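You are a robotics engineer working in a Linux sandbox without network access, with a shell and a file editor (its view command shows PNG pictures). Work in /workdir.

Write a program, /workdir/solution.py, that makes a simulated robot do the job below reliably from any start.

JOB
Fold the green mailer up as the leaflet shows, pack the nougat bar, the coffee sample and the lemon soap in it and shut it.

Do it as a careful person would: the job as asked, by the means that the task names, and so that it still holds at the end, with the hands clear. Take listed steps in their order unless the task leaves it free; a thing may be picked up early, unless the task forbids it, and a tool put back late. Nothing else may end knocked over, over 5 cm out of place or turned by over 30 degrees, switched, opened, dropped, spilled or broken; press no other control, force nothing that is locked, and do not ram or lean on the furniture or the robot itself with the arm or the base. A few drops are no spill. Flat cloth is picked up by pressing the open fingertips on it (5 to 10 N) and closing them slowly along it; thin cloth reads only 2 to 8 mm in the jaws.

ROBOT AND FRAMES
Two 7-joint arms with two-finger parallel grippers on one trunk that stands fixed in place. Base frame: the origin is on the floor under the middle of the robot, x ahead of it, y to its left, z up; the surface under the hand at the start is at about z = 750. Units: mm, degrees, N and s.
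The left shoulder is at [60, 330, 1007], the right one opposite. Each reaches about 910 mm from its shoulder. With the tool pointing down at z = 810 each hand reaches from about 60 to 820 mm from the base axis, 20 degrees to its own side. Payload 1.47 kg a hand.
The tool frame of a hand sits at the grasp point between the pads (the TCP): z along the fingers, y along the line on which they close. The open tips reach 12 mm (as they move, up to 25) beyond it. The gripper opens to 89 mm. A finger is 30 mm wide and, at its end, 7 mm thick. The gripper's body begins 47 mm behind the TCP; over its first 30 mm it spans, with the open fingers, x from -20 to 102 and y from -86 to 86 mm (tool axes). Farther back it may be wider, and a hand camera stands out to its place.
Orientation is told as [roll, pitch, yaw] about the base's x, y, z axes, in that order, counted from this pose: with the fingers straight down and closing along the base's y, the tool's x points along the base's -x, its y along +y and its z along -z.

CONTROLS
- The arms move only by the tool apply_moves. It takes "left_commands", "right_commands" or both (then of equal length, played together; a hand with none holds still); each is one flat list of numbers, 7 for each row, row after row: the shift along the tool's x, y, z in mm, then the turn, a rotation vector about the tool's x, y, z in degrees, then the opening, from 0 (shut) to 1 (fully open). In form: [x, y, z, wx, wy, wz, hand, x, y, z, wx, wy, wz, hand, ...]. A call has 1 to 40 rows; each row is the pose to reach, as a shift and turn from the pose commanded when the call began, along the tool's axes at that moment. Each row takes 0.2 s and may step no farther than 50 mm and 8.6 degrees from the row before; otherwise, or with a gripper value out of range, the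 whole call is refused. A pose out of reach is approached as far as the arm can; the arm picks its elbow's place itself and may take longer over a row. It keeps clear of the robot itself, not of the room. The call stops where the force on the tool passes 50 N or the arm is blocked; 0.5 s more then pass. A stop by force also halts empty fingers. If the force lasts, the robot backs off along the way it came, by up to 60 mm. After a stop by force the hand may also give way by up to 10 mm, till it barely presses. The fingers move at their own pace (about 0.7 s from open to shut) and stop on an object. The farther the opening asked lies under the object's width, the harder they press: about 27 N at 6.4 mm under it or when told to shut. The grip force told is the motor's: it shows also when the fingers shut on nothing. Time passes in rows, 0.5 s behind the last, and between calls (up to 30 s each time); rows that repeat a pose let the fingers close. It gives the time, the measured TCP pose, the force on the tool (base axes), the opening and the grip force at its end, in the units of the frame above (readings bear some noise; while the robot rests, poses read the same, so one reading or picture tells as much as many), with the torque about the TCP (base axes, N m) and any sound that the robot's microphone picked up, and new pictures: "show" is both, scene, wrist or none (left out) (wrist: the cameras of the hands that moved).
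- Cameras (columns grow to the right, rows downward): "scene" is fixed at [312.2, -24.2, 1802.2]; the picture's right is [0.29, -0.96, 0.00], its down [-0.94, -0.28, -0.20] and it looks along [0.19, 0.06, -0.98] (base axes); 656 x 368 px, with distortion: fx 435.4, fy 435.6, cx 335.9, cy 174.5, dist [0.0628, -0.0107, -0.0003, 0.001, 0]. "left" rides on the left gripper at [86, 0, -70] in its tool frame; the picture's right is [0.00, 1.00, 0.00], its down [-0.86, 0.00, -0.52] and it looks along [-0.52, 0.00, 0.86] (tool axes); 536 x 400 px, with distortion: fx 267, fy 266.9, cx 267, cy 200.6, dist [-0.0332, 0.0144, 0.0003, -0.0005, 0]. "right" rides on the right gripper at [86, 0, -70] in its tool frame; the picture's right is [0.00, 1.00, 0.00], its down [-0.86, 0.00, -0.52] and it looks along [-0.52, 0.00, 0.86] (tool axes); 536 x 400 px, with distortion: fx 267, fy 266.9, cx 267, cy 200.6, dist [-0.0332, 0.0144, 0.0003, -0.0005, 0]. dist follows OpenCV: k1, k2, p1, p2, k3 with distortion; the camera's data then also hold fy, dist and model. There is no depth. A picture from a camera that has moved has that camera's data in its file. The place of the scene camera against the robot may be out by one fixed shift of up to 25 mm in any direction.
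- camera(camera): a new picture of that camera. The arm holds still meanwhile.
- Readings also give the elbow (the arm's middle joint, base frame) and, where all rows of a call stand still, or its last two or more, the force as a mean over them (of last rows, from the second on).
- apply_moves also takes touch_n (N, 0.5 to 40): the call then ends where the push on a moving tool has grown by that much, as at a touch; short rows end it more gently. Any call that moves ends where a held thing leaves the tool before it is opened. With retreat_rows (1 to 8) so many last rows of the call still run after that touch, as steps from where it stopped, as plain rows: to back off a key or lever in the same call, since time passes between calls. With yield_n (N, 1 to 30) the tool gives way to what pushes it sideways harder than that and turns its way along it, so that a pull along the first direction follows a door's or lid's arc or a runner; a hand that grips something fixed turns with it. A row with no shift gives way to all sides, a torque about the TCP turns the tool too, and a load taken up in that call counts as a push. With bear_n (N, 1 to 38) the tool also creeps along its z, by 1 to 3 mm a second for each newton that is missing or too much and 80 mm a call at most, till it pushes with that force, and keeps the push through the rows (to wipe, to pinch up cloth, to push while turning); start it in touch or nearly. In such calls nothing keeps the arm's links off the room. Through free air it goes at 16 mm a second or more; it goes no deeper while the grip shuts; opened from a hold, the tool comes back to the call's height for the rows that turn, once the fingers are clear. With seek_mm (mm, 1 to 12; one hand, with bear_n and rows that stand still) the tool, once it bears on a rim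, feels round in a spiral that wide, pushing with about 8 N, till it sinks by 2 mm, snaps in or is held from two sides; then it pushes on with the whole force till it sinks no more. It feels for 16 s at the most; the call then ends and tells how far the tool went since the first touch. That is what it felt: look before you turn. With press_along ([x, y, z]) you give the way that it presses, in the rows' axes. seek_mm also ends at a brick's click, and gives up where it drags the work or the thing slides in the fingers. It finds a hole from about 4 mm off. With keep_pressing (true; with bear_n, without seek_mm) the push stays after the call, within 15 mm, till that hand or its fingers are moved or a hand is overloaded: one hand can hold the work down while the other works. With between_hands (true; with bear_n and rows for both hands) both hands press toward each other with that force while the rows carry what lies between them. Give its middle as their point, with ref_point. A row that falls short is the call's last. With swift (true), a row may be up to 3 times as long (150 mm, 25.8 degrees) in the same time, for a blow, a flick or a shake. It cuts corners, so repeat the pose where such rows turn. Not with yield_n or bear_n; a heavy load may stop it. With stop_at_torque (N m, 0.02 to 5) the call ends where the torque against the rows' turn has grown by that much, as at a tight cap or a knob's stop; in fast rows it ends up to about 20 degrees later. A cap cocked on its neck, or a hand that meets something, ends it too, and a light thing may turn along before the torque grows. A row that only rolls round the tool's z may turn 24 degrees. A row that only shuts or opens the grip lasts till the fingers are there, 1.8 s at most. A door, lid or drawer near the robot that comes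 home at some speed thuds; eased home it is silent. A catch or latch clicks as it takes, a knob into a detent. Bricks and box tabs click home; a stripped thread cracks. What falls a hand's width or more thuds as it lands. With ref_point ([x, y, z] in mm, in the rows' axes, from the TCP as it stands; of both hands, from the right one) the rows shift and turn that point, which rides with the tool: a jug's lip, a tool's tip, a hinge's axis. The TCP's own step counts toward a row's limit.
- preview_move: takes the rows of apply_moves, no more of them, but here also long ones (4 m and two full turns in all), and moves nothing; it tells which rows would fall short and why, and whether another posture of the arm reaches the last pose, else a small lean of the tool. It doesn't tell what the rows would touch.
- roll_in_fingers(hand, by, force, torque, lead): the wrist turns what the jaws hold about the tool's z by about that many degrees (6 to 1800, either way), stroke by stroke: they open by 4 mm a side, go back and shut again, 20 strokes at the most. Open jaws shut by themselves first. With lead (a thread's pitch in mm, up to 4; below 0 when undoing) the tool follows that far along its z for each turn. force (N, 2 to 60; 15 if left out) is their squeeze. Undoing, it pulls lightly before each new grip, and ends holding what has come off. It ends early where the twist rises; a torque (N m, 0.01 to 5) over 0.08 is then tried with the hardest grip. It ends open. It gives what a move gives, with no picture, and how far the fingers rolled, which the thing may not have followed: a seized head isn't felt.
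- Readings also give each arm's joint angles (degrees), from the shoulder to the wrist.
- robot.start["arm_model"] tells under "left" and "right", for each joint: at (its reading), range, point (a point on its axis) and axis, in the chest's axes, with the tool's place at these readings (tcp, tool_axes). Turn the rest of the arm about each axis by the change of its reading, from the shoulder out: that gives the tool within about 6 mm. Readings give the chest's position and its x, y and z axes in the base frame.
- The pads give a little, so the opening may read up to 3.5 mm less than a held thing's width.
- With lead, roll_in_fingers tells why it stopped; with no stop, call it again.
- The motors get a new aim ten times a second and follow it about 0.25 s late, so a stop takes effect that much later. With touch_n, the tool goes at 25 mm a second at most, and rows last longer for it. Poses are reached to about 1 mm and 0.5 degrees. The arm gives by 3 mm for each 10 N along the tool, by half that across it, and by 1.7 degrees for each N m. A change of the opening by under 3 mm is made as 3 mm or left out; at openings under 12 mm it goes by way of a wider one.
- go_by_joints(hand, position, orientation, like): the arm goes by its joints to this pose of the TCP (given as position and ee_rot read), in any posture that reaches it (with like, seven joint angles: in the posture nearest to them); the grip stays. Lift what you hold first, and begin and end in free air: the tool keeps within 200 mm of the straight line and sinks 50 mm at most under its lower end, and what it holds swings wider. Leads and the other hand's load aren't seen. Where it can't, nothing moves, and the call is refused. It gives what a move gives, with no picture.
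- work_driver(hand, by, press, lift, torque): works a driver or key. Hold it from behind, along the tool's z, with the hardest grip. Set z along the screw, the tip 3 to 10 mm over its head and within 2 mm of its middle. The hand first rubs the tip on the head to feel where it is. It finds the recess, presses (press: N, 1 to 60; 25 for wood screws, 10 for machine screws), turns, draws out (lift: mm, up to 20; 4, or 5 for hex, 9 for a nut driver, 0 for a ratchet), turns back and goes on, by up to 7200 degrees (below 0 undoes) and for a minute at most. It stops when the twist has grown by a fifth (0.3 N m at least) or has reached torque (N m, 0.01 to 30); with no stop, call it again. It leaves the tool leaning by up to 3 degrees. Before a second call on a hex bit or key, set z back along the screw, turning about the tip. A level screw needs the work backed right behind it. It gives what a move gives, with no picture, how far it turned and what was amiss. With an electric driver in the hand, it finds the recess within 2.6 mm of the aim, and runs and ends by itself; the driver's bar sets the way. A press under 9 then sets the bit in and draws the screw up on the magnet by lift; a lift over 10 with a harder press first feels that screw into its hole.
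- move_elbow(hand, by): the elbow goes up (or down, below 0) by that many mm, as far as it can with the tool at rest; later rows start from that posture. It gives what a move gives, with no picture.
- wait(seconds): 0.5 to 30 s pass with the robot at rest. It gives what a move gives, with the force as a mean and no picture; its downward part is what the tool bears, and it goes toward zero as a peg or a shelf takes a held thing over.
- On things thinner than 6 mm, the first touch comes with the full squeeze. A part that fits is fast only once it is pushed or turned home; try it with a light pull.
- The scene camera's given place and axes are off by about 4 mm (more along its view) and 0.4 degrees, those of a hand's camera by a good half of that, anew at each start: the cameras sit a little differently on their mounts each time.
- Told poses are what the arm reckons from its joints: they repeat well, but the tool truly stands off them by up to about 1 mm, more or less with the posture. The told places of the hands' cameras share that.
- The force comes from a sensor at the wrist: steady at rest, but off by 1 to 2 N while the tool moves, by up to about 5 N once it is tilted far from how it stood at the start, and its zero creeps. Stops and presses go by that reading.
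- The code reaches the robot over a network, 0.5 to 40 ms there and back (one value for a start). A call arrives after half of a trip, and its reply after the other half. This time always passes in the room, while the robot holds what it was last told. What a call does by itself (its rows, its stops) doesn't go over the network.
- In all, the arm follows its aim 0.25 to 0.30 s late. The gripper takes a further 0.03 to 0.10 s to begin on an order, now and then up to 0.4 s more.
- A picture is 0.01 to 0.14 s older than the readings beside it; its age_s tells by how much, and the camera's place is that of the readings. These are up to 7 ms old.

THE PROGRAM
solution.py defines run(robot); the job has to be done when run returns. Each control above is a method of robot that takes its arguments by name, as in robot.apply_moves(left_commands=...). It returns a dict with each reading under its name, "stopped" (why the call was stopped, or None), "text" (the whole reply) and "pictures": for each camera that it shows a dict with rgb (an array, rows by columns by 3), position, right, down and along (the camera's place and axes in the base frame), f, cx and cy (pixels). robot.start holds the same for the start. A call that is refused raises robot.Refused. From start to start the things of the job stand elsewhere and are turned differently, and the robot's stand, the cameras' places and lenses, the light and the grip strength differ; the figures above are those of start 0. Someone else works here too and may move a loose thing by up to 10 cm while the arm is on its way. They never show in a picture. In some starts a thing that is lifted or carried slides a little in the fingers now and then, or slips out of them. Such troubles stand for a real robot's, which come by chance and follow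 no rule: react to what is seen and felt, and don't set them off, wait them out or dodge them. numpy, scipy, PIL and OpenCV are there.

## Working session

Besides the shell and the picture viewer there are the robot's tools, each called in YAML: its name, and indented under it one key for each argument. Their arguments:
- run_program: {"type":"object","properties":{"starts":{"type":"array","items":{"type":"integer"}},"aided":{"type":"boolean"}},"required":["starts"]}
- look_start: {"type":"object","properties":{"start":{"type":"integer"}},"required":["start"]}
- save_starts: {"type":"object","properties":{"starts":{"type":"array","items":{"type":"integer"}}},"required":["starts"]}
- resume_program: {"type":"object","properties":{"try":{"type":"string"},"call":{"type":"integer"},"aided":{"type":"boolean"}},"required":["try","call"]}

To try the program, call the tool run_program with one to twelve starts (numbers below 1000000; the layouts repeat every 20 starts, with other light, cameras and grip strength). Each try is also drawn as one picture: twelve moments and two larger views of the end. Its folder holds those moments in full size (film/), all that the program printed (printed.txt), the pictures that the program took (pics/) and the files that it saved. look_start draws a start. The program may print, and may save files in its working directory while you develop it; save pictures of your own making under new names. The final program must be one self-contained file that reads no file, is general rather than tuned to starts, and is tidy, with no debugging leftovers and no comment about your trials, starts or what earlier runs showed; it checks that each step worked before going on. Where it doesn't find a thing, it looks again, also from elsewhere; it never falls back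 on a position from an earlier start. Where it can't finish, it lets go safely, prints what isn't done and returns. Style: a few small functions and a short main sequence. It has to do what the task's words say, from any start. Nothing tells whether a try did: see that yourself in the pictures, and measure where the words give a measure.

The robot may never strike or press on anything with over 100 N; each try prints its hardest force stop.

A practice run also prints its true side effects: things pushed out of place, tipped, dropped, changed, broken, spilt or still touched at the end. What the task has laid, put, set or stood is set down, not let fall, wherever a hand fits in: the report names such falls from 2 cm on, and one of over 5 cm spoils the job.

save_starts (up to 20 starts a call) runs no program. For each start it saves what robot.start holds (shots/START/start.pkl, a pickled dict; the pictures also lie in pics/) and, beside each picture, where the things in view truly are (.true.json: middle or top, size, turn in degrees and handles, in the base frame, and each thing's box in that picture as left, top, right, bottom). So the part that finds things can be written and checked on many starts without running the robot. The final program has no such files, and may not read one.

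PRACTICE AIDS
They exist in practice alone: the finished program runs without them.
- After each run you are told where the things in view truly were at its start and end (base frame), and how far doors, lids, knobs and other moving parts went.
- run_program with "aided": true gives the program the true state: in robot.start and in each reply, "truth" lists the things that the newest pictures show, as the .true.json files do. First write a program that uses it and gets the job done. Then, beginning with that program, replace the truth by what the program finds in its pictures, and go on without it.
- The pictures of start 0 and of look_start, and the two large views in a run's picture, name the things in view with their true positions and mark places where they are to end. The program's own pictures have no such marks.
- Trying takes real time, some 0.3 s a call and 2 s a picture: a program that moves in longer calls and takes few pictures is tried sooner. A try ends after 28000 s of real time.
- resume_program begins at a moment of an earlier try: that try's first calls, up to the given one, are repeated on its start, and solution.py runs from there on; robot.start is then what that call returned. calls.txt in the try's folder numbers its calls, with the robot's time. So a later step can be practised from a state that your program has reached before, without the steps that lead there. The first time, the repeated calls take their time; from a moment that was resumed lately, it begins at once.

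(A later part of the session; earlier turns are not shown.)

```bash
cd /workdir && cat dev/see.py dev/flow.py
```

```text
def panel_table():
    """The flat blank: name -> (parent, a point of its crease, the way out over the crease, outline), in u and v."""
    def both(half): return half + [(-u, v) for u, v in half[::-1]]
    table = {'base': (None, None, None, both([(93, -59), (93, 59)])),
             'front': ('base', (0, -59), (0, -1), both([(90, -115), (90, -59)])),
             'back': ('base', (0, 59), (0, 1), both([(90, 59), (90, 117)])),
             'lid': ('back', (0, 117), (0, 1), both([(81, 117), (81, 232.6)])),
             'tuck': ('lid', (0, 232.6), (0, 1), both([(75.5, 232.6), (75.5, 262), (70, 276), (56, 282)]))}
    ear = [(90, 61), (142.5, 61), (142.5, 98), (120, 111.5), (90, 114.5)]
    flaps = {'front ear': ('front', 90, [(u, -v) for u, v in ear]), 'back ear': ('back', 90, ear),
             'outer': ('base', 93.2, [(93.2, -59.5), (151.4, -59.5), (151.4, 59.5), (93.2, 59.5)]),
             'top': ('{} outer', 151.4, [(151.4, -55), (158, -55), (158, 55), (151.4, 55)]),
             'inner': ('{} top', 158, [(158, -55), (211.5, -53), (211.5, 53), (158, 55)]),
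             'wing': ('lid', 81, [(81, 119.5), (95, 124), (107, 134), (118, 149), (129, 167), (129, 206), (81, 225)])}
    for side, s in (('left', -1), ('right', 1)):
        for name, (parent, crease, outline) in flaps.items():
            table[f'{side} {name}'] = parent.format(side), (s * crease, 0), (s, 0), [(s * u, v) for u, v in outline]
    return table


def rim(outline, spacing=5):
    """Points along an outline, each with its neighbour a little farther on, on the card's two faces."""
    corners = np.array(outline, float)
    points = np.array([(a + k * (b - a), a + (k + .01) * (b - a)) for a, b in zip(corners, np.roll(corners, -1, 0))
                       for k in np.linspace(0, 1, 2 + int(np.linalg.norm(b - a) / spacing))[:-1]])
    return np.array([np.dstack([points, np.full(points.shape[:2], z)]) for z in (-1.5, 1.5)]).transpose(1, 0, 2, 3)


POSE = dict(x=6, y=6, heading=3)
PANELS = panel_table()
RIMS = [rim(panel[3]) for panel in PANELS.values()]
PANEL_OF = np.concatenate([[i] * len(r) for i, r in enumerate(RIMS)])


def mailer(shape):
    """The rims of all panels in the base frame, for a shape: x, y, heading and the creases' angles by panel."""
    frames = {'base': (turn(0, 0, shape['heading'] - 90), np.array([shape['x'], shape['y'], TABLE + 1.5]))}
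    for name, (parent, point, out, _) in PANELS.items():
        if parent:
            (R, t), Q = frames[parent], turn(*np.array([out[1], -out[0], 0]) * shape.get(name, 0))
            frames[name] = R @ Q, t + R @ (np.eye(3) - Q) @ [*point, 0]
    return np.concatenate([points @ R.T + t for points, (R, t) in zip(RIMS, frames.values())])


class View:
    """A picture and its camera. Tints are logarithms against the table's: green over red, green over blue, green."""

    def __init__(self, name, picture):
        self.name, self.camera, self.rgb = name, picture, np.float32(picture['rgb'])
        r, g, b = cv2.split(np.log(cv2.GaussianBlur(self.rgb, (0, 0), .8) + 4))
        tints = np.dstack([g - r, g - b, g])
        pale = (abs(g - r - .03) < .13) & (abs(g - b - .26) < .16) & (g > 4.2)
        green, yellow, light = cv2.split(tints - (np.median(tints[pale], 0) if pale.any() else np.float32([.03, .26, 4.9])))
        self.masks = {'card': green > .25, 'ground': (green < .2) & (light > -.9),
                      'table': (abs(green) < .12) & (abs(yellow - .04) < .16) & (light > -.9),
                      'warm': (green < -.1) & (yellow - green > .25),
                      'lemon soap': (yellow > .55) & (green > -.3) & (light > -.6),
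                      'nougat bar': (green < -.33) & (yellow < -.25 * green),
                      'coffee sample': (green < -.1) & (green > -.6) & (light < 2 * green) & (light + 2 * yellow + 2 * green < -.65)}
        self.masks['bare'] = self.masks['table'] | self.masks['warm']

    def project(self, points, mount):
        """Pixels of points in the base frame; mount is the camera's own error: a shift and a turn."""
        c = self.camera
        q = (points - c['position']) @ (turn(*mount[3:6]) @ [c['right'], c['down'], c['along']]).T - mount[:3]
        x, y = np.moveaxis(q[..., :2] / np.maximum(q[..., 2:], 1), -1, 0).clip(-2, 2)
        (k1, k2, p1, p2, k3), r = c['dist'], x * x + y * y
        s = 1 + r * (k1 + r * (k2 + r * k3))
        return np.stack([c['cx'] + c['f'] * (x * s + 2 * p1 * x * y + p2 * (r + 2 * x * x)),
                         c['cy'] + c['fy'] * (y * s + 2 * p2 * x * y + p1 * (r + 2 * y * y))], -1)


def sample(image, pixels):
    return cv2.remap(np.float32(image), np.float32(pixels), None, cv2.INTER_LINEAR)


def silhouette(view, pixels):
    covered = np.zeros(view.rgb.shape[:2], np.uint8)
    for i in range(len(RIMS)):
        cv2.fillConvexPoly(covered, cv2.convexHull(np.int32(pixels[PANEL_OF == i, :, 0].reshape(-1, 2) * 8)), 1, shift=3)
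    return covered


def overlap(views, shape, mounts):
    """How many pixels of card the model covers, and how many of table or board."""
    rims = mailer(shape)[:, :, :1]
    covers = [silhouette(v, v.project(rims, mounts[v.name])) > 0 for v in views]
    return [sum(np.count_nonzero(c & v.masks[kind]) for v, c in zip(views, covers)) for kind in ('card', 'bare')]


def scan(views, shape, spreads, mounts):
    """Tries each loose entry of the shape in turn over its range and keeps what covers the card best."""
    best = dict(shape)
    for span in (2.4, 1.2, .6):
        for name, spread in spreads.items():
            def merit(value):
                card, bare = overlap(views, {**best, name: value}, mounts)
                return card - bare - 25 * ((value - shape.get(name, 0)) / spread) ** 2
            best[name] = max(best.get(name, 0) + spread * np.linspace(-span, span, 7), key=merit)
    return best


def match_edges(view, mount, rims, reach):
    """Pairs the model's silhouette with edges of the card nearby: rim point, face, normal and the pixel found."""
    pixels = view.project(rims, mount)
    covered = silhouette(view, pixels)
    middles = [pixels[PANEL_OF == i, :, 0].mean((0, 1)) for i in range(len(RIMS))]
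    normal = (pixels[:, 0, 1] - pixels[:, 0, 0])[:, ::-1] * [1, -1]
    normal *= np.sign(((pixels[:, :, 0].mean(1) - np.array(middles)[PANEL_OF]) * normal).sum(1, keepdims=True))
    normal /= np.linalg.norm(normal, axis=1, keepdims=True) + 1e-12
    face = (pixels[:, :, 0] * normal[:, None]).sum(2).argmax(1)
    steps = np.arange(-reach - 3, reach + 3.1, .5)
    lines = pixels[np.arange(len(face)), face, 0][:, None] + steps[:, None] * normal[:, None]
    clear = sample(covered, lines)[:, (steps >= 1.5) & (steps <= 5)].max(1) < .5
    colours, card, ground = (sample(image, lines) for image in (view.rgb, view.masks['card'], view.masks['ground']))
    contrast = np.linalg.norm(colours[:, 7:-5] - colours[:, 5:-7], axis=2)
    fits = (card[:, :-12] > .5) & (ground[:, 12:] > .5) & clear[:, None]
    best = (contrast * fits / (1 + (steps[6:-6] / reach) ** 2)).argmax(1)
    weights = (contrast * (abs(np.arange(contrast.shape[1]) - best[:, None]) <= 2)) ** 2 + 1e-9
    found = (lines[:, 6:-6] * weights[..., None]).sum(1) / weights.sum(1)[:, None]
    good = np.flatnonzero(fits.any(1))
    return good, face[good], normal[good], found[good]


def fit(views, shape, spreads, mounts, reaches=(14, 9, 6, 4, 3)):
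    """Refines the entries of shape and mounts that spreads names, each expected within its spread.

    Returns the new values, how far each may be off, and the count of matched edge points.
    """
    prior = {**shape, **mounts}
    sizes = np.cumsum([np.size(s) for s in spreads.values()])

    def values(x):
        return {**prior, **{k: prior.get(k, 0) + (s * part if np.ndim(s) else s * part[0])
                            for (k, s), part in zip(spreads.items(), np.split(x, sizes))}}

    def misfits(x):
        now = values(x)
        rims = mailer(now)[:, :, 0]
        return np.concatenate([((v.project(rims[i, face], now[v.name]) - found) * normal).sum(1) + now[v.name][6]
                               for v, (i, face, normal, found) in zip(views, pairs)])

    x = np.zeros(sizes[-1])
    for reach in reaches:
        pairs = [match_edges(v, values(x)[v.name], mailer(values(x)), reach) for v in views]
        e = misfits(x)
        J = np.array([misfits(x + 1e-3 * d) - e for d in np.eye(len(x))]).T * 1e3
        step = np.zeros(len(x))
        for scale in np.geomspace(reach, max(.8, reach / 4), 5):
            weight = .25 / (1 + ((e + J @ step) / scale) ** 2) ** 2
            H = J.T @ (weight[:, None] * J) + np.eye(len(x))
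            step = -np.linalg.solve(H, J.T @ (weight * e) + x)
        x += step
    doubt = dict(zip(spreads, (s * d.max() for s, d in zip(spreads.values(), np.split(np.sqrt(np.diag(np.linalg.inv(H))), sizes)))))
    return values(x), doubt, int((abs(e + J @ step) < 1.5).sum())


CELL = 3
GRID = np.stack(np.meshgrid(np.arange(60, 900, CELL), np.arange(-750, 800, CELL), indexing='ij'), -1)


def plan(view, mount, kind, height=0):
    """A mask of the picture, laid out on the grid of the table."""
    return sample(view.masks[kind], view.project(np.dstack([GRID, np.full(GRID.shape[:2], TABLE + height)]), mount))


def best_match(seen, outlines, headings):
    """Score, x, y and heading at which outlines in u and v stand out best from a map's surroundings."""
    found = []
    for heading in headings:
        corners = [np.array(o) @ turn(0, 0, heading - 90)[1::-1, :2].T / CELL for o in outlines]
        middle = int(max(abs(c).max() for c in corners)) + 5
        stencil = np.zeros((2 * middle + 1,) * 2, np.float32)
        for c in corners:
            cv2.fillPoly(stencil, [np.int32(8 * (c + middle))], 1, shift=3)
        ring = cv2.dilate(stencil, np.ones((7, 7))) - stencil
        score = cv2.filter2D(seen, -1, stencil / stencil.sum() - ring / ring.sum(), borderType=cv2.BORDER_REPLICATE)
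        found.append((score.max(), *GRID.reshape(-1, 2)[score.argmax()], heading))
    return [float(x) for x in max(found)]


def search_blank(views, mounts):
    """The pose that suits the flat blank best, and how well."""
    seen = sum(plan(v, mounts[v.name], 'card') - plan(v, mounts[v.name], 'ground') for v in views).clip(-1, 1)
    score, *pose = best_match(seen / 2, [panel[3] for panel in PANELS.values()], range(-180, 180, 4))
    return dict(zip(POSE, pose)), score


SIZES = {'lemon soap': (68, 44), 'coffee sample': (75, 48), 'nougat bar': (105, 32)}


def search_item(view, mount, name, height=17):
    """Score, x, y and the heading of its length, for an item whose middle is at about this height."""
    seen = cv2.morphologyEx(plan(view, mount, name, height), cv2.MORPH_CLOSE, np.ones((3, 3)))
    v, u = np.array(SIZES[name]) / 2 - 1
    return best_match(seen, [[(-u, -v), (u, -v), (u, v), (-u, v)]], range(0, 180, 3))


def surroundings(views, mounts, y):
    """The x of the table's near edge, and for each place of the grid how far it is from the nearest board."""
    def votes(*kinds): return sum(plan(v, mounts[v.name], kind) for v in views for kind in kinds)
    top, warm = votes('table', 'card'), votes('warm')
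    strip = np.median((top > warm)[:, abs(GRID[0, :, 1] - y) < 200], axis=1)
    edge = GRID[np.convolve(strip, np.r_[np.ones(12), -np.ones(12)], 'same').argmax(), 0, 0]
    boards = cv2.morphologyEx(np.uint8((warm > .6 * top + .2) & (GRID[..., 0] > edge + 15)), cv2.MORPH_OPEN, np.ones((5, 5)))
    return float(edge), CELL * cv2.distanceTransform(1 - boards, cv2.DIST_L2, 5)


MOUNT = np.array([2, 2, 2.5, .2, .2, .2, .3])


def locate(g, views, spreads):
    """Updates the mailer's shape from these views; tells whether the model then suits them."""
    for pose in (POSE, dict(x=40, y=40, heading=8)):
        loose = {**pose, **spreads}
        shape, doubt, count = fit(views, scan(views, g.shape, loose, g.mounts), loose, g.mounts, (8, 5, 4, 3))
        card, bare = overlap(views, shape, g.mounts)
        if count > 40 and bare < .04 * card:
            g.shape = {k: v for k, v in shape.items() if k not in g.mounts}; seen(g,'+'.join(v.name[0] for v in views),doubt,count,bare/card)
            return True
        print('poor',count,card,bare)
    return False


def observe(*hands, **expected):
    """Looks at the mailer from the sides. Creases named get an expected angle and spread and are measured."""
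    g = hands[0].rig
    expected = {name.replace('_', ' '): value for name, value in expected.items()}
    g.shape.update({name: angle for name, (angle, _) in expected.items()})
    for place in ((175, 10, 210), (215, -30, 290)):
        for h in hands:
            h.to((max(h.tip()[0], 110), None, 200)).to(place, cam=15, lean=(0, 0), grip=1)
        g.play()
        if locate(g, [g.view(h.name) for h in hands], {name: spread for name, (_, spread) in expected.items()}):
            return
    raise Failed('the mailer is not seen as expected')


STATIONS = (170, 30, 10), (225, 120, 90), (225, 30, 225)


def views_around(g, stations):
    views = []
    g.shape['heading'] = 0
    for u, v, cam in stations:
        for h in g.hands:
            h.to((u, v, 270), cam=cam, lean=(0, 0), grip=1)
        g.play()
        views += [g.view(h.name) for h in g.hands]
    return views


def survey(g, stations, **tuned):
    """Finds the flat blank, and tunes the named cameras on it."""
    for _ in range(3):
        g.views = views_around(g, stations)
        found, score = search_blank(g.views, g.mounts)
        shape, doubt, count = fit(g.views, found, {**POSE, **tuned}, g.mounts)
        if count > 200 and all(bare < .04 * card for card, bare in (overlap([v], shape, shape) for v in g.views)):
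            g.mounts = {name: shape.pop(name) for name in g.mounts}
            g.shape = shape; seen(g,'survey',doubt,count,0)
            return
        print('poor survey',count,[overlap([v], shape, shape) for v in g.views])
        g.shape.update(found if score > .3 else dict(x=450, y=0))
        stations = STATIONS
    raise Failed('the flat mailer is not found')


def crowding(g, pose, points, margin):
    """How badly points of the flat blank, at this x, y and heading, press on the boards or on what stands behind."""
    places = points @ turn(0, 0, pose[2] - 90)[:2, :2].T + pose[:2]
    room = sample(g.room, (places[None, :, ::-1] - GRID[0, 0, ::-1]) / CELL)[0]
    return (np.maximum(margin - np.minimum(room, g.edge + 460 + margin - places[:, 0]), 0) ** 2).sum()


OUTLINE = np.concatenate(RIMS)[::2, 0, 0, :2]
ELBOW_ROOM = np.array([(u, v) for u in (-255, -235, 235, 255) for v in range(-40, 41, 10)])


def choose_spot(g):
    """Near the table's edge, square to it, with room for the hands beside both side flaps."""
    spots = [np.array([x, g.shape['y'] + y, 0])
             for x in np.arange(np.clip(420, g.edge + 135, g.edge + 150), g.edge + 171, 5) for y in range(-130, 131, 4)]
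    return min(spots, key=lambda s: crowding(g, s, np.vstack([OUTLINE, ELBOW_ROOM]), 50) + .05 * s[1] ** 2 + .1 * (s[0] - 420) ** 2)


def next_pose(g, start, goal):
    """A pose on the blank's way to the goal, which bends round the boards; a long way goes in parts."""
    k = np.linspace(0, 1, 13)[1:, None]
    ways = [start + k * (goal - start) + np.sin(np.pi * k) * (x, y, t * start[2])
            for x in range(-45, 31, 15) for y in range(-45, 46, 15) for t in (-.3, 0, .3)]
    way = min(ways, key=lambda w: sum(crowding(g, p, OUTLINE, 20) for p in w) + np.square(np.diff(w, axis=0)).sum())
    return way[(abs(way - start) < (60, 60, 36)).all(1)][-1]


def drag(g, start, move):
    """Both hands press on the blank and stroke it by a shift and turn. They go farther than that, as they slip."""
    for k in np.linspace(-.35, 1.35, 11):
        g.shape.update(zip(POSE, start + k * move - (0, 0, start[2] + move[2] / 2)))
        for h in g.hands:
            h.to((100, 0, None), cam=0, lean=(0, 0), grip=0)
            if k < -.3:
                h.to((100, 0, 20)).to((100, 0, 5), step=8).to((100, 0, -.5), step=2)
        if k < -.3:
            g.play(); log(g,'hold')
            for h in g.hands:
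                h.to(by=(0, 0, np.clip((h.force()[2] - 8) / 2.5, -3, 3)))
    _play(g, touch_n=25); log(g,'drag')
    for h in g.hands:
        h.to((None, None, 12), step=6).to((150, 0, 200))
    g.play()
    g.shape.update(zip(POSE, start + move))


def place_blank(g):
    survey(g, STATIONS, left=MOUNT, right=MOUNT)
    g.edge, g.room = surroundings(g.views, g.mounts, g.shape['y'])
    goal = choose_spot(g); print('edge',g.edge,'goal',goal)
    rest(*g.hands)
    for _ in range(14):
        start = np.array([g.shape[k] for k in POSE])
        if (abs(start - goal) < (5, 8, 2.5)).all():
            return rest(*g.hands)
        drag(g, start, next_pose(g, start, goal) - start)
        survey(g, STATIONS[:1])
    raise Failed('the mailer does not slide into place')


def sided(h, **expected):
    return {f'{h.name}_{name}': value for name, value in expected.items()}


def fold_side(h):
    g = h.rig
    fold_ear(h, -1)
    fold_ear(h, 1)
    observe(h, **sided(h, front_ear=(80, 12), back_ear=(80, 12)), front=(g.shape['front'], 3), back=(g.shape['back'], 3), lid=(g.shape['lid'], 4))
    crease_side(h)
    observe(h, **sided(h, top=(10, 10), inner=(40, 12)))
    rest(h, like=ELBOW_IN)
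    h.to((240, 16, 200)).to((240, 16, 120))
    close_side(h)
    lock_side(h)
    g.shape.update({f'{h.name} {name}': 90 for name in ('outer', 'top', 'inner', 'front ear', 'back ear')}, front=90, back=90)


def fold_tray(g):
    L, R = g.hands
    R.to((150, -100, 150), cam=90)
    L.to((100, 60, 150), cam=90).go()
    crease_back(R, L)
    raise_front(R)
    raise_back(L)
    release_walls(R, L)
    rest(L, R)
    observe(L, R, front=(88, 8), back=(88, 8), lid=(-10, 12), **{f'{s}_{e}_ear': (-20, 15) for s in ('left', 'right') for e in ('front', 'back')})
    hold(L, 58, -4, 0, lean=(10, 0), grip=.4, point=NOSE, high=130, force=30); log(g,'hold')
    observe(R)
    fold_side(R)
    let_go(L, 110)
    rest(L)
    observe(L, lid=(g.shape['lid'], 8))
    fold_side(L)
    for h in g.hands:
        h.to(by=(0, 0, 10), grip=.35, step=4).to(by=(0, -10, 70)).to((150, -40, 160))
    g.play()
    rest(L, R)
    observe(L, R, lid=(g.shape['lid'], 10))


def fold_lid(g):
    L, R = g.hands
    x = max(400, g.edge + 70)
    y = min(np.arange(-200, 250, 5), key=lambda y: crowding(g, np.array([x, y, 0]), RIMS[0][:, 0, 0, :2], 30) + .05 * y ** 2)
    rest(L, R)
    first, second = (L, R) if g.shape['y'] > 0 else (R, L)
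    for h, other in ((first, second), (second, first)):
        hold_wall(other, x, y)
        bend_wing(h)
        squeeze_wing(h)
        g.shape[h.name + ' wing'] = 98
        if h is second:
            rest(h)
            bend_tuck(h)
        rest(h)
        leave_wall(other)
        rest(other)
    observe(L, R, lid=(-35, 10), tuck=(64, 10), left_wing=(98, 10), right_wing=(98, 10))
```

```bash
cd /workdir && cat dev/prim.py dev/lid.py dev/shut.py dev/e12.py dev/e14.py dev/t8.py
```

```text
NOSE = (15, 0)      # the edge of the fingertips on the camera's side
HEEL = (-15, 0)
FIRST, SECOND = (15, 1), (15, -1)


def hold(h, u, v, cam, lean=(0, 0), grip=1., force=25, point=(0, 0), z=3, high=90):
    """Comes down from above and keeps the card pressed on the table."""
    h.to((u, v, high), cam=cam, lean=lean, grip=grip, point=point).to((u, v, z + 6), point=point).go()
    h.to(by=(0, 0, -12), step=2).go(touch_n=2)
    h.to(rows=6).go(press=-UP, bear_n=force, keep_pressing=True)


def let_go(h, z=90):
    h.to(by=(0, 0, 8), step=4).to((None, None, z)).go()


def lift_edge(h, edge, cam, grip=.5, push=4):
    """Raises a flat edge a little: one finger lifts it by friction, the other then takes it over lower down."""
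    g = h.rig
    d = np.array([np.cos(np.radians(cam)), np.sin(np.radians(cam)), 0])
    e = np.cross(d, UP)
    w = grip * FULL / 2 + 3.2
    start = np.r_[edge, 0] + w * e - 9 * d
    roll = np.degrees(np.arcsin(5.5 / w)) * -e[:2]
    h.to([*start[:2], 60], cam=cam + 7, lean=(0, 0), grip=grip, point=FIRST).to([*start[:2], 6], point=FIRST).go()
    h.to(by=(0, 0, -11), step=2).go(touch_n=2)
    while h.force() @ d > -2.5 and (h.tip(FIRST) - start) @ d < 20:
        h.to(rows=3).go(press=d, bear_n=push)
    log(g,'edge',h.name[0],FIRST)
    h.to(by=13 * UP, lean=list(roll), point=FIRST, step=2, swing=3).go(press=d, bear_n=push)
    h.to(cam=cam, point=FIRST, swing=3).to(cam=cam - 7, point=SECOND, swing=3).go(press=d, bear_n=push); log(g,'second',h.name[0],SECOND)
    return d, roll


def scoop(h, edge, cam):
    d, roll = lift_edge(h, edge, cam)
    h.to(by=15 * UP + 4 * d, lean=list(roll - 25 * d[:2]), point=SECOND, step=2, swing=3).go(press=d, bear_n=4)
    h.to(by=5 * UP + 2 * d, cam=cam, lean=list(-45 * d[:2]), point=SECOND, swing=3).go(); log(h.rig,'flat',h.name[0],NOSE)


def around(v0, sense, radius, angle, off=1.5):
    """(v, z) of a point on the outer face of a wall that rises from the crease at v0."""
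    c, s = np.cos(np.radians(angle)), np.sin(np.radians(angle))
    return v0 + sense * (radius * c + off * s), 1.5 + radius * s - off * c


def crease_back(a, b):
    """Lifts the base against the held back wall, then lays it down again onto the waiting fingers."""
    g = a.rig
    hold(b, 0, 106, 90, lean=(0, 12), force=20, point=NOSE); log(g,'hold')
    scoop(a, (0, -114), 90)
    a.to((0, -100, 26), point=NOSE, step=4)
    for t in (15, 30, 45, 60, 72, 85):
        a.to((0, *around(59, -1, 150, t)), point=NOSE, step=10)
    a.go(); log(g,'tilt','lr',NOSE)
    for t in (70, 50, 30):
        a.to((0, *around(59, -1, 150, t)), point=NOSE, step=20)
    a.to((55, -100, 23), grip=.3, point=NOSE, step=20).go(); log(g,'down','lr',NOSE)
    let_go(b, 70); log(g,'free')
    b.to((40, *around(59, -1, 48, 60, -3)), lean=(0, 0), grip=.7, point=HEEL)
    for t in (45, 30, 15):
        b.to((40, *around(59, -1, 48, t, -2)), point=HEEL, step=6)
    b.go(); log(g,'rock')
    b.to((40, 12, 0), point=HEEL, step=3).go(touch_n=12); log(g,'rock')
    b.to(rows=6).go(press=-UP, bear_n=30, keep_pressing=True); log(g,'hold')


def flatten(h, sense, point):
    """Bears on a wall that leans inward until it lies nearly flat, and keeps it there."""
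    g = h.rig
    for force in (22, 26, 30, 33, 36, 36, 36, 36, 36, 36, 36, 36):
        h.to(rows=6).go(press=np.array([0, -.45 * sense, -1]), bear_n=force); log(g,'press',h.name[0],point)
        if h.tip(point)[2] < (18 if sense > 0 else 20):
            break
    h.to(rows=4).go(press=-UP, bear_n=16, keep_pressing=True); log(g,'keep',h.name[0],point)


def raise_front(a):
    g = a.rig
    a.to((56, -82, 25), point=NOSE, step=3)
    for t in (70, 90, 105):
        a.to((54, *around(-59, -1, 42, t)), lean=(4, -40), point=NOSE, step=5)
    a.to((52, *around(-59, -1, 38, 120, 5)), lean=(0, -45), grip=.4, point=HEEL, step=5)
    a.to((52, *around(-59, -1, 45, 133)), lean=(0, -50), point=HEEL, step=3).go(); log(g,'front','lr',HEEL)
    flatten(a, -1, HEEL)


def behind(u, radius, angle):
    """Where the middle of the shut fingertips is when they lie against the back wall or the lid from behind."""
    t = np.radians(angle)
    return u, *around(59, 1, radius, angle, 1.5 + 6.5 * np.sin(t) + 15 * abs(np.cos(t)))


def raise_back(b):
    g = b.rig
    b.to(by=(0, 0, 8), step=4).to((60, 40, 110))
    observe(b, front=(150, 12), back=(25, 12), lid=(0, 8))
    b.to((200, 100, 150), cam=180, lean=(30, 0), grip=0)
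    b.to((105, behind(0, 203, 26)[1], 140), lean=(75, 0)).to(behind(100, 203, 26)).to(behind(58, 203, 26), step=20).go(); log(g,'under','lr')
    for t in (40, 55, 70, 85, 100, 110):
        b.to(behind(58, 203, t), step=18)
    b.go(); log(g,'up','lr')
    b.to((45, *around(59, 1, 175, 110, 8)), lean=(30, 15)).to((10, *around(59, 1, 130, 110, 7)), lean=(10, 25))
    b.to((-45, *around(59, 1, 52, 110, 7)), lean=(6, 30), step=15).go(); log(g,'low','lr')
    for t in (122, 135):
        b.to((-45, *around(59, 1, 52, t, 4)), step=4)
    b.go(); log(g,'back','lr')
    flatten(b, 1, (0, 0))


def release_walls(a, b):
    g = a.rig
    for t in (150, 135, 120, 105, 90):
        a.to((52, *around(-59, -1, 45, t, 1.5 + max(0, 30 * np.sin(np.radians(130 - t))))), point=HEEL, rows=3)
        b.to((-45, *around(59, 1, 50, t, 7)), rows=3)
    a.to(by=(0, -25, 10)).to((140, -110, 130), lean=(10, -20))
    b.to((-30, 90, 44), lean=(15, 30)).to((40, 118, 40), lean=(22, 27)).to((200, 135, 50), lean=(30, 15)).to((210, 20, 150), cam=90, lean=(10, 0))
    g.play(); log(g,'off')


def fold_ear(h, sense):
    g = h.rig
    u, lean, end, back = (130, 30, 38, -22) if sense > 0 else (122, 20, 32, 8)
    way = [(u, 118, 14, lean, 0), (u, 104, 13, lean, 0), (141, 68, 13, 22, 0), (143, 54, 13, 20, 0), (138, 40, 13, 20, 0),
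           (126, 27, 13, 20, 0), (108, 18, 13, 20, 0), (80, 18, 17, 20, back / 2), (62, 27, 21, 18, back), (54, end, 21, 18, back)]
    h.to((190, sense * 115, 50), cam=0, lean=(lean, 0), grip=0)
    for u, v, z, *lean in way:
        h.to((u, sense * v, z), lean=lean, step=7)
    h.go(); log(g,'ear',h.name[0])
    for u, v, z, *lean in way[-2:5:-1]:
        h.to((u, sense * v, z), lean=lean, step=10)
    h.to((180, sense * 18, 35)).go(); log(g,'off',h.name[0])


def on_flap(outer, inner, radius):
    """(u, z) on the outer face of the inner wall, for the outer wall's angle and the bend of its top."""
    def along(t): return np.array([np.cos(np.radians(t)), np.sin(np.radians(t))])
    return (93.2, 1.5) + 58.2 * along(outer) + 6.6 * along(outer + inner / 2) + radius * along(outer + inner) + 1.5 * along(outer + inner - 90)


def crease_side(h):
    g = h.rig
    lift_edge(h, (213, 0), 180)
    h.to(by=(-4, 0, 8), lean=(0, 0), point=SECOND, step=2, swing=3).go(); log(g,'buckle',h.name[0],SECOND)
    for t in (30, 45, 60, 75, 88):
        u, z = on_flap(0, t, 56) - (0, 11)
        h.to((u, 0 if t > 30 else None, z), cam=180, point=NOSE if t > 30 else SECOND, step=4, swing=3)
    h.go(); log(g,f'fold{t}',h.name[0],NOSE)
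    h.to((185, 0, 36), point=NOSE, step=10).to((215, 0, 25), point=NOSE, step=10).to((230, 0, 70), point=NOSE).go(); log(g,'off',h.name[0],NOSE)


def close_side(h):
    g = h.rig
    def pose(lean, back=38): return tilted(90, (back, 0, 0), (0, lean, 0))
    h.to((240, 16, 50), grip=0, **pose(36, 20)).to((222, 16, 16)).to((190, 16, 17), step=8, **pose(42, 22))
    for i, (outer, inner, lean, width) in enumerate(((0, 62, 45, 0), (8, 78, 45, 0), (25, 80, 50, 30), (45, 80, 54, 58), (62, 82, 54, 62), (78, 85, 45, 59), (86, 95, 33, 57),
                                      (88, 112, 18, 50), (90, 135, 5, 38), (90, 158, 0, 24))):
        u, z = on_flap(outer, inner, 40 if inner < 130 else 35)
        h.to((u - 3.2 * np.cos(np.radians(lean)), 16, z + 3.2 * np.sin(np.radians(lean))), grip=width / FULL, point=(0, INNER), step=6, **pose(lean, 38 if i else 30))
        if i in (0,3,6,9): h.go(); log(g,f'{outer},{inner}',h.name[0],(0,INNER))
    h.to((91, 16, 26), grip=24 / FULL, rows=5).go(); log(g,'near',h.name[0])


def lock_side(h):
    """The fingers pinch the tabs over their slots, then let them drop while the palm bears on the doubled wall."""
    g = h.rig
    clicks = g.clicks
    for force in (22, 22, 28, 28, 34, 34):
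        h.to(grip=26 / FULL, rows=2).to(rows=7).go(press=-UP, bear_n=18); tabs(g,h,'palm')
        h.to(rows=4).to(grip=0, rows=3).to(rows=4).go(press=-UP, bear_n=7); tabs(g,h,'pinch')
        h.to(by=(np.clip((h.force()[0] + 4) / 3.2, -3, 3), 0, 0), rows=4).go(press=-UP, bear_n=7); tabs(g,h,'pull')
        if h.read('opening') < 11:
            h.to(rows=4).to(grip=13 / FULL).to(rows=4).to(grip=20 / FULL, rows=3).go(press=-UP, bear_n=force); tabs(g,h,'open')
            h.to(rows=6).go(press=-UP, bear_n=max(32, force + 4)); tabs(g,h,'home')
        if g.clicks >= clicks + 2:
            break
    h.to(by=(h.force()[0] / 3.2, 0, 0), rows=5).go(press=-UP, bear_n=25, keep_pressing=True); tabs(g,h,'keep')


INNER = -1


def on_lid(u, along, off=0, back=30):
    """A place along the lid from its hinge and off its inner face, while the lid leans so far behind upright."""
    c, s = np.cos(np.radians(back)), np.sin(np.radians(back))
    return u, 59 + along * s - off * c, 59.5 + along * c + off * s


ELBOW_UP = [12, -32, 0, 126, 0, 85, 12]
ELBOW_IN = [-23, -36, 24, 130, 14, 84, -4]


def home(h):
    return 370, -h.side * max(270, 230 - h.side * h.rig.shape['y']), TABLE + 300


def ease(h, like=ELBOW_UP):
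    """Goes home by the joints, into a posture that leaves each of them room."""
    h.rig.last = h.rig.robot.go_by_joints(hand=h.name, position=list(home(h)), orientation=[0, 0, 180], like=like)
    h.find_aim()


def rest(*hands, like=ELBOW_UP):
    """Takes the hands up and aside, so that their next job starts from a known posture."""
    for h in hands:
        h.to(list(h.own(*home(h))))
    h.go()
    for h in hands:
        ease(h, like)


def hold_wall(h, x, y):
    """Takes the tray by a side wall, which squares it to the hand, and slides it to a new place."""
    g = h.rig
    grasp = dict(at=(90, -5, 36), **tilted(90, (42, 0, 0)))
    h.to(grip=.45, **{**grasp, 'at': (90, -5, 110)}).to(**grasp, step=15).to(grip=0, rows=5).to(rows=2).go(); log(g,'holdwall')
    g.shape.update(x=x, y=y, heading=0)
    h.to(**grasp, step=8, swing=3).go(); log(g,'moved')


def leave_wall(h):
    h.to(grip=.4, rows=3).to(by=(0, 0, 45), step=15).to((150, -10, 130), lean=(0, -20)).go()


def bend_wing(h):
    """Pinches the wing and turns it about its crease, leaning the lid back meanwhile to keep the wrist in reach."""
    g = h.rig
    def pose(bend, back, out=0):
        t, r = np.radians(bend), 24 + .82 * out
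        return dict(at=on_lid(81 + r * np.cos(t), 76 + .57 * out, r * np.sin(t), back), point=NOSE,
                    **tilted(180, (0, 55, 0), (0, 0, -bend), (-back, 0, 0)))
    h.to(grip=.7, **pose(0, 27, 80)).to(**pose(0, 27), step=15).to(grip=0, rows=5).to(rows=2).go(); look(g,'pinch',h,NOSE)
    for bend in range(10, 141, 10):
        h.to(**pose(bend, np.interp(bend, (0, 80, 140), (27, 45, 38))), swing=5.5)
        if bend in (40,90,120,140): h.go(); look(g,f'bend{bend}',h,NOSE)
    for bend in range(125, 79, -15):
        h.to(**pose(bend, np.interp(bend, (80, 110, 140), (35, 41, 38))))
    h.to(grip=.25, rows=3).to(**pose(80, 35, 70), step=15).go(); look(g,'off',h,NOSE)


def bend_tuck(h):
    g = h.rig
    def pose(bend, back, radius=14):
        t = np.radians(bend)
        return dict(at=on_lid(35, 115.6 + radius * np.cos(t), radius * np.sin(t), back), **tilted(180, (bend - back, 0, 0)))
    h.to(by=(0, 0, 70), grip=1).to(**pose(0, 22, 75)).to(**pose(0, 22), step=20)
    h.to(grip=0, rows=6).to(rows=2).go(); look(g,'pinch',h)
    for bend in range(16, 129, 16):
        h.to(**pose(bend, 22 + .42 * bend), swing=5)
        if bend % 32 == 0: h.go(); look(g,f'bend{bend}',h)
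    for bend in (112, 96, 80, 64):
        h.to(**pose(bend, 4 + .56 * bend))
    h.to(grip=.4, rows=3).to(**pose(64, 40, 90), step=20).go(); look(g,'off',h)


def squeeze_wing(h):
    """Forks the lid's edge from behind and squeezes the wing nearly flat on the lid, so that it keeps a right angle."""
    g = h.rig
    def pose(u, off, swing, width):
        return dict(at=on_lid(u, 64, off, 27), point=(15, 1), grip=width / FULL, **tilted(180, (0, 55, 0), (0, 0, swing), (-27, 0, 0)))
    h.to(**pose(170, -30, 15, 46)).to(**pose(110, -45, 32, 46)).to(**pose(72, -36, 32, 46), step=15).to(**pose(72, -5, 32, 46), step=6)
    h.to(**pose(60, -5, 14, 36), swing=3)
    h.to(**pose(47, -5, 0, 30), swing=3, step=6)
    h.to(**pose(47, -5, 0, 11), rows=4).to(rows=3).go(); wait(g,12); look(g,'squeeze',h,(15,1))
    h.to(**pose(50, -5, 0, 34), rows=4).to(**pose(100, -8, 10, 40), step=8).to(**pose(160, -10, 10, 40)).go(); look(g,'off',h,(15,1))


def press_wall(h):
    """Holds the tray down by the top of a side wall, leaning out of the lid's way."""
    hold(h, 90.5, -24, 0, lean=(24, 0), grip=.48, force=25, point=HEEL, z=65, high=130); log(h.rig,'presswall',h.name[0],HEEL)


def shut_lid(h):
    """The rear finger brings the lid down; the front finger bends the tuck flap in behind the front wall."""
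    g = h.rig
    rear = (0, -1)
    def ride(slope, along, width, **options):
        return h.to(on_lid(10, along, -1.5 - 3.2 * np.sin(np.radians(slope)), slope - 90), grip=width / FULL, point=rear, **options)
    h.to((10, 153, 250), cam=0, lean=(0, 0), grip=.9, point=rear).to((10, 153, 150), point=rear, step=20).go(); look(g,'astride',h,rear)
    h.to((10, 100, 150), point=rear, step=10).go(); look(g,'fwd',h,rear)
    for slope in (100, 90, 80, 70, 62, 55, 48, 40, 30):
        ride(slope, 95, 76, step=6)
        if slope in (55, 30): h.go(); look(g,f'psi{slope}',h,rear)
    ride(30, 82, 61, rows=4).go(); look(g,'over',h,rear)
    ride(30, 50, 60, step=5).go(); look(g,'tuck',h,rear)
    ride(24, 50, 60, rows=3).go(); look(g,'24',h,rear)
    ride(17, 50, 61, rows=3).go(); look(g,'17',h,rear)
    ride(10, 65, 72, rows=5).go(); look(g,'10',h,rear)
    ride(3, 95, 60, rows=6).go(); look(g,'3',h,rear)
    ride(-1, 95, 60, step=1.5).to(rows=3).go(); look(g,'home',h,rear)
    h.to(by=(0, 0, 30), step=5).go(); look(g,'up',h,rear)
    h.to(by=(0, 0, 100)).go(); look(g,'up',h,rear)
def pack(h,name,width,u,v,z,cam):
    g=h.rig; snap(g); snap(g,h.name); t=_T.get(name,dict(centre=[524,352,767],yaw=99))
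    c=h.mirror@g.axes.T@(np.array(t['centre'])-g.origin); d=h.mirror@g.axes.T@turn(0,0,t['yaw'])[:,0]
    a=np.degrees(np.arctan2(d[1],d[0])); a=(a-90)%180+90
    h.to((c[0],c[1],150),cam=a,lean=(0,0),grip=(width+20)/FULL).to((c[0],c[1],c[2]-2),step=20).to(grip=(width-4)/FULL,rows=3).to(rows=3).go()
    h.holding=True
    h.to(by=(0,0,75),step=15).to((200,-25,100),cam=cam).to((u,-25,100)).to((u,v,80),step=15)
    h.to((u,v,z+12),step=15).go(); h.to((u,v,z+2),step=2).go(touch_n=2.5); h.holding=False
    h.to(grip=(width+6)/FULL,rows=3).to((u,v,80),step=15).to((u,-30,120)).to((150,-50,150)).go(); rest(h)
def main(robot):
    g=Rig(robot); L,R=g.hands
    snap(g); truth(g); true_frame(g); t0=robot.start['clock']; o=np.array([400.,0,750])
    if t0<425:
        hold_wall(L,o); squeeze_wing(R); rest(R); leave_wall(L); rest(L)
        hold_wall(R,o); squeeze_wing(L); rest(L); leave_wall(R); rest(R); snap(g); true_frame(g)
        pack(R,'lemon soap',44,-33,4,3,270); pack(R,'coffee sample',48,30,4,3,270); pack(L,'nougat bar',32,0,0,21,180); print('packed',g.last['clock'])
    snap(g); true_frame(g); L.to((170,-20,130),cam=0).go(); press_wall(L); true_frame(g); shut_lid(R); let_go(L,120); rest(L); rest(R); wait(g,10); snap(g); look(g,'end',R)
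def main(robot):
    g=Rig(robot); L,R=g.hands; truth(g)
    try:
        g.shape=search_blank([View(*p) for p in robot.start['pictures'].items()],g.mounts)[0]; ease(L); ease(R); place_blank(g); fold_tray(g); fold_lid(g)
    except Failed as e: print('FAILED',e)
exec(open('/workdir/dev/S.py').read())
import time, multiprocessing as mp
def err(f,t): 
    d=turn(0,0,t['yaw'])[:2,:2].T@(np.array(f[1:3])-t['centre'][:2]); return (*d,(f[3]-t['yaw']+90)%180-90)
def job(n):
    S=start(n); T=truth(n); out=[]; V=[View(c,S['pictures'][c]) for c in('left','right','scene')]
    for v in V[:2]:
        for k in SIZES:
            f=search_item(v,Z[v.name],k); t=T.get(k); vis=False
            if t: px=v.project(np.array([t['centre']]),Z[v.name])[0]; vis=30<px[0]<506 and 20<px[1]<230
            out.append((n,v.name[0],k,vis,f[0],*(err(f,t) if t else (999,)*3)))
    p,sc=search_blank(V,Z); e=np.array(list(p.values()))-exact(T)
    return out,(n,round(sc,2),*np.round(e))
with mp.Pool(2) as P: R=P.map(job,range(40))
print('blank',[r[1] for r in R if max(abs(np.array(r[1][2:])))>9], 'min score',min(r[1][1] for r in R))
for k in SIZES:
    X=[o for r in R for o in r[0] if o[2]==k]
    good=np.array([o[4:] for o in X if np.hypot(*o[5:7])<15]); print(k,len(good),'scores',np.sort(good[:,0])[[0,1,2,4,8,len(good)//2]],'err',abs(good[:,1:]).max(0),good[:,1:].std(0))
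    print('  false',np.sort([o[4] for o in X if np.hypot(*o[5:7])>=15])[-6:],'missed',[(o[0],o[1],round(o[4],2)) for o in X if o[3] and np.hypot(*o[5:7])>=15])
for r in('063_start15','063_start13'):
    for name,hn,cam,m,t in pickle.load(open(f'/workdir/runs/{r}/items.pkl','rb')):
        f=search_item(View(hn,cam),m,name); print(name[:3],np.round([f[0],*err(f,t)],2),end=' ')
```

```bash
cd /workdir && cat dev/S.py dev/e15.py; ls runs | tail -5; ls runs/063_start15 runs/063_start15/pics | head -70; cat dev/V dev/L
```

```text
for f in ('T','core'): exec(open(f'/workdir/dev/{f}.py').read())
TABLE=750.
exec(open('/workdir/dev/see.py').read())
Z={k:np.zeros(7) for k in('left','right','scene')}
MS=np.array([2,2,2.5,.2,.2,.2,1])
def exact(T):
    "pose from all pivots and axes"
    P=[];Q=[]
    m=T['green mailer']
    return np.array([*m['centre'][:2],(m['yaw']+90+180)%360-180])
def draw(v,s,scale=1):
    im=cv2.resize(np.uint8(v.rgb[...,::-1]),None,fx=scale,fy=scale); r=mailer(s); p=v.project(r,s.get(v.name,Z['left']))
    for i in range(len(RIMS)): cv2.polylines(im,[np.int32(((p[PANEL_OF==i,1,0]+.5)*scale-.5)*8)],True,(0,160,255),1,cv2.LINE_AA,3)
    for q in match_edges(v,s.get(v.name,Z['left']),r,3)[3]: cv2.circle(im,np.int32((q+.5)*scale),1,(255,0,255),-1)
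    return im
def main(robot):
    g=Rig(robot); L,R=g.hands; truth(g); out=[]
    try:
        g.shape=search_blank([View(*p) for p in robot.start['pictures'].items()],g.mounts)[0]; ease(L); ease(R); place_blank(g);
        for name,h in (('lemon soap',R),('coffee sample',R),('nougat bar',L)):
            t=_T[name]; c=h.own(*t['centre']); d=h.mirror@g.axes.T@turn(0,0,t['yaw'])[:,0]
            a=np.degrees(np.arctan2(d[1],d[0])); a=(a-90)%180+90
            for z,cam,gr in((200,135,1),(70,a,(SIZES[name][1]+24)/FULL)):
                h.to((c[0],c[1],z),cam=cam,lean=(0,0),grip=gr).go(); v=g.view(h.name); out.append((name,h.name,v.camera,g.mounts[h.name],dict(_T[name])))
            h.to(by=(0,0,100)).go()
        import pickle; pickle.dump(out,open('items.pkl','wb'))
    except Failed as e: print('FAILED',e)
061_start15
062_start16
063_start13
063_start15
064_start13
runs/063_start15:
calls.txt
film
film.png
items.pkl
log.txt
pics
printed.txt
shapes.pkl
solution.py

runs/063_start15/pics:
000_left.json
000_left.png
000_right.json
000_right.png
000_scene.json
000_scene.png
006_left.json
006_left.png
007_right.json
007_right.png
009_left.json
009_left.png
010_right.json
010_right.png
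013_left.json
013_left.png
014_right.json
014_right.png
025_left.json
025_left.png
026_right.json
026_right.png
033_left.json
033_left.png
034_right.json
034_right.png
041_left.json
041_left.png
042_right.json
042_right.png
049_left.json
049_left.png
050_right.json
050_right.png
057_left.json
057_left.png
058_right.json
058_right.png
065_left.json
065_left.png
066_right.json
066_right.png
073_left.json
073_left.png
074_right.json
074_right.png
080_left.json
080_left.png
081_right.json
081_right.png
088_right.json
088_right.png
090_right.json
090_right.png
093_right.json
093_right.png
095_right.json
095_right.png
#!/usr/bin/env python3
import cv2,glob,sys,numpy as np
r=sorted(glob.glob('/workdir/runs/*'))[-1]; f=sorted(glob.glob(r+'/pics/*.png'))
a=sys.argv[1:] or ['-3','-2','-1']; f=[f[int(i)] for i in a]; print([x.split('/')[-1] for x in f])
im=[cv2.imread(x) for x in f]; im=[cv2.resize(i,(int(i.shape[1]*400/i.shape[0]),400)) for i in im]
cv2.imwrite('/workdir/v/a.png',np.hstack(im))
#!/bin/bash
d=$(ls -d /workdir/runs/*|tail -1); date; echo $d; cut -c1-${1:-250} $d/log.txt | grep -v "^\(chest\|left_\|right_\)"
```

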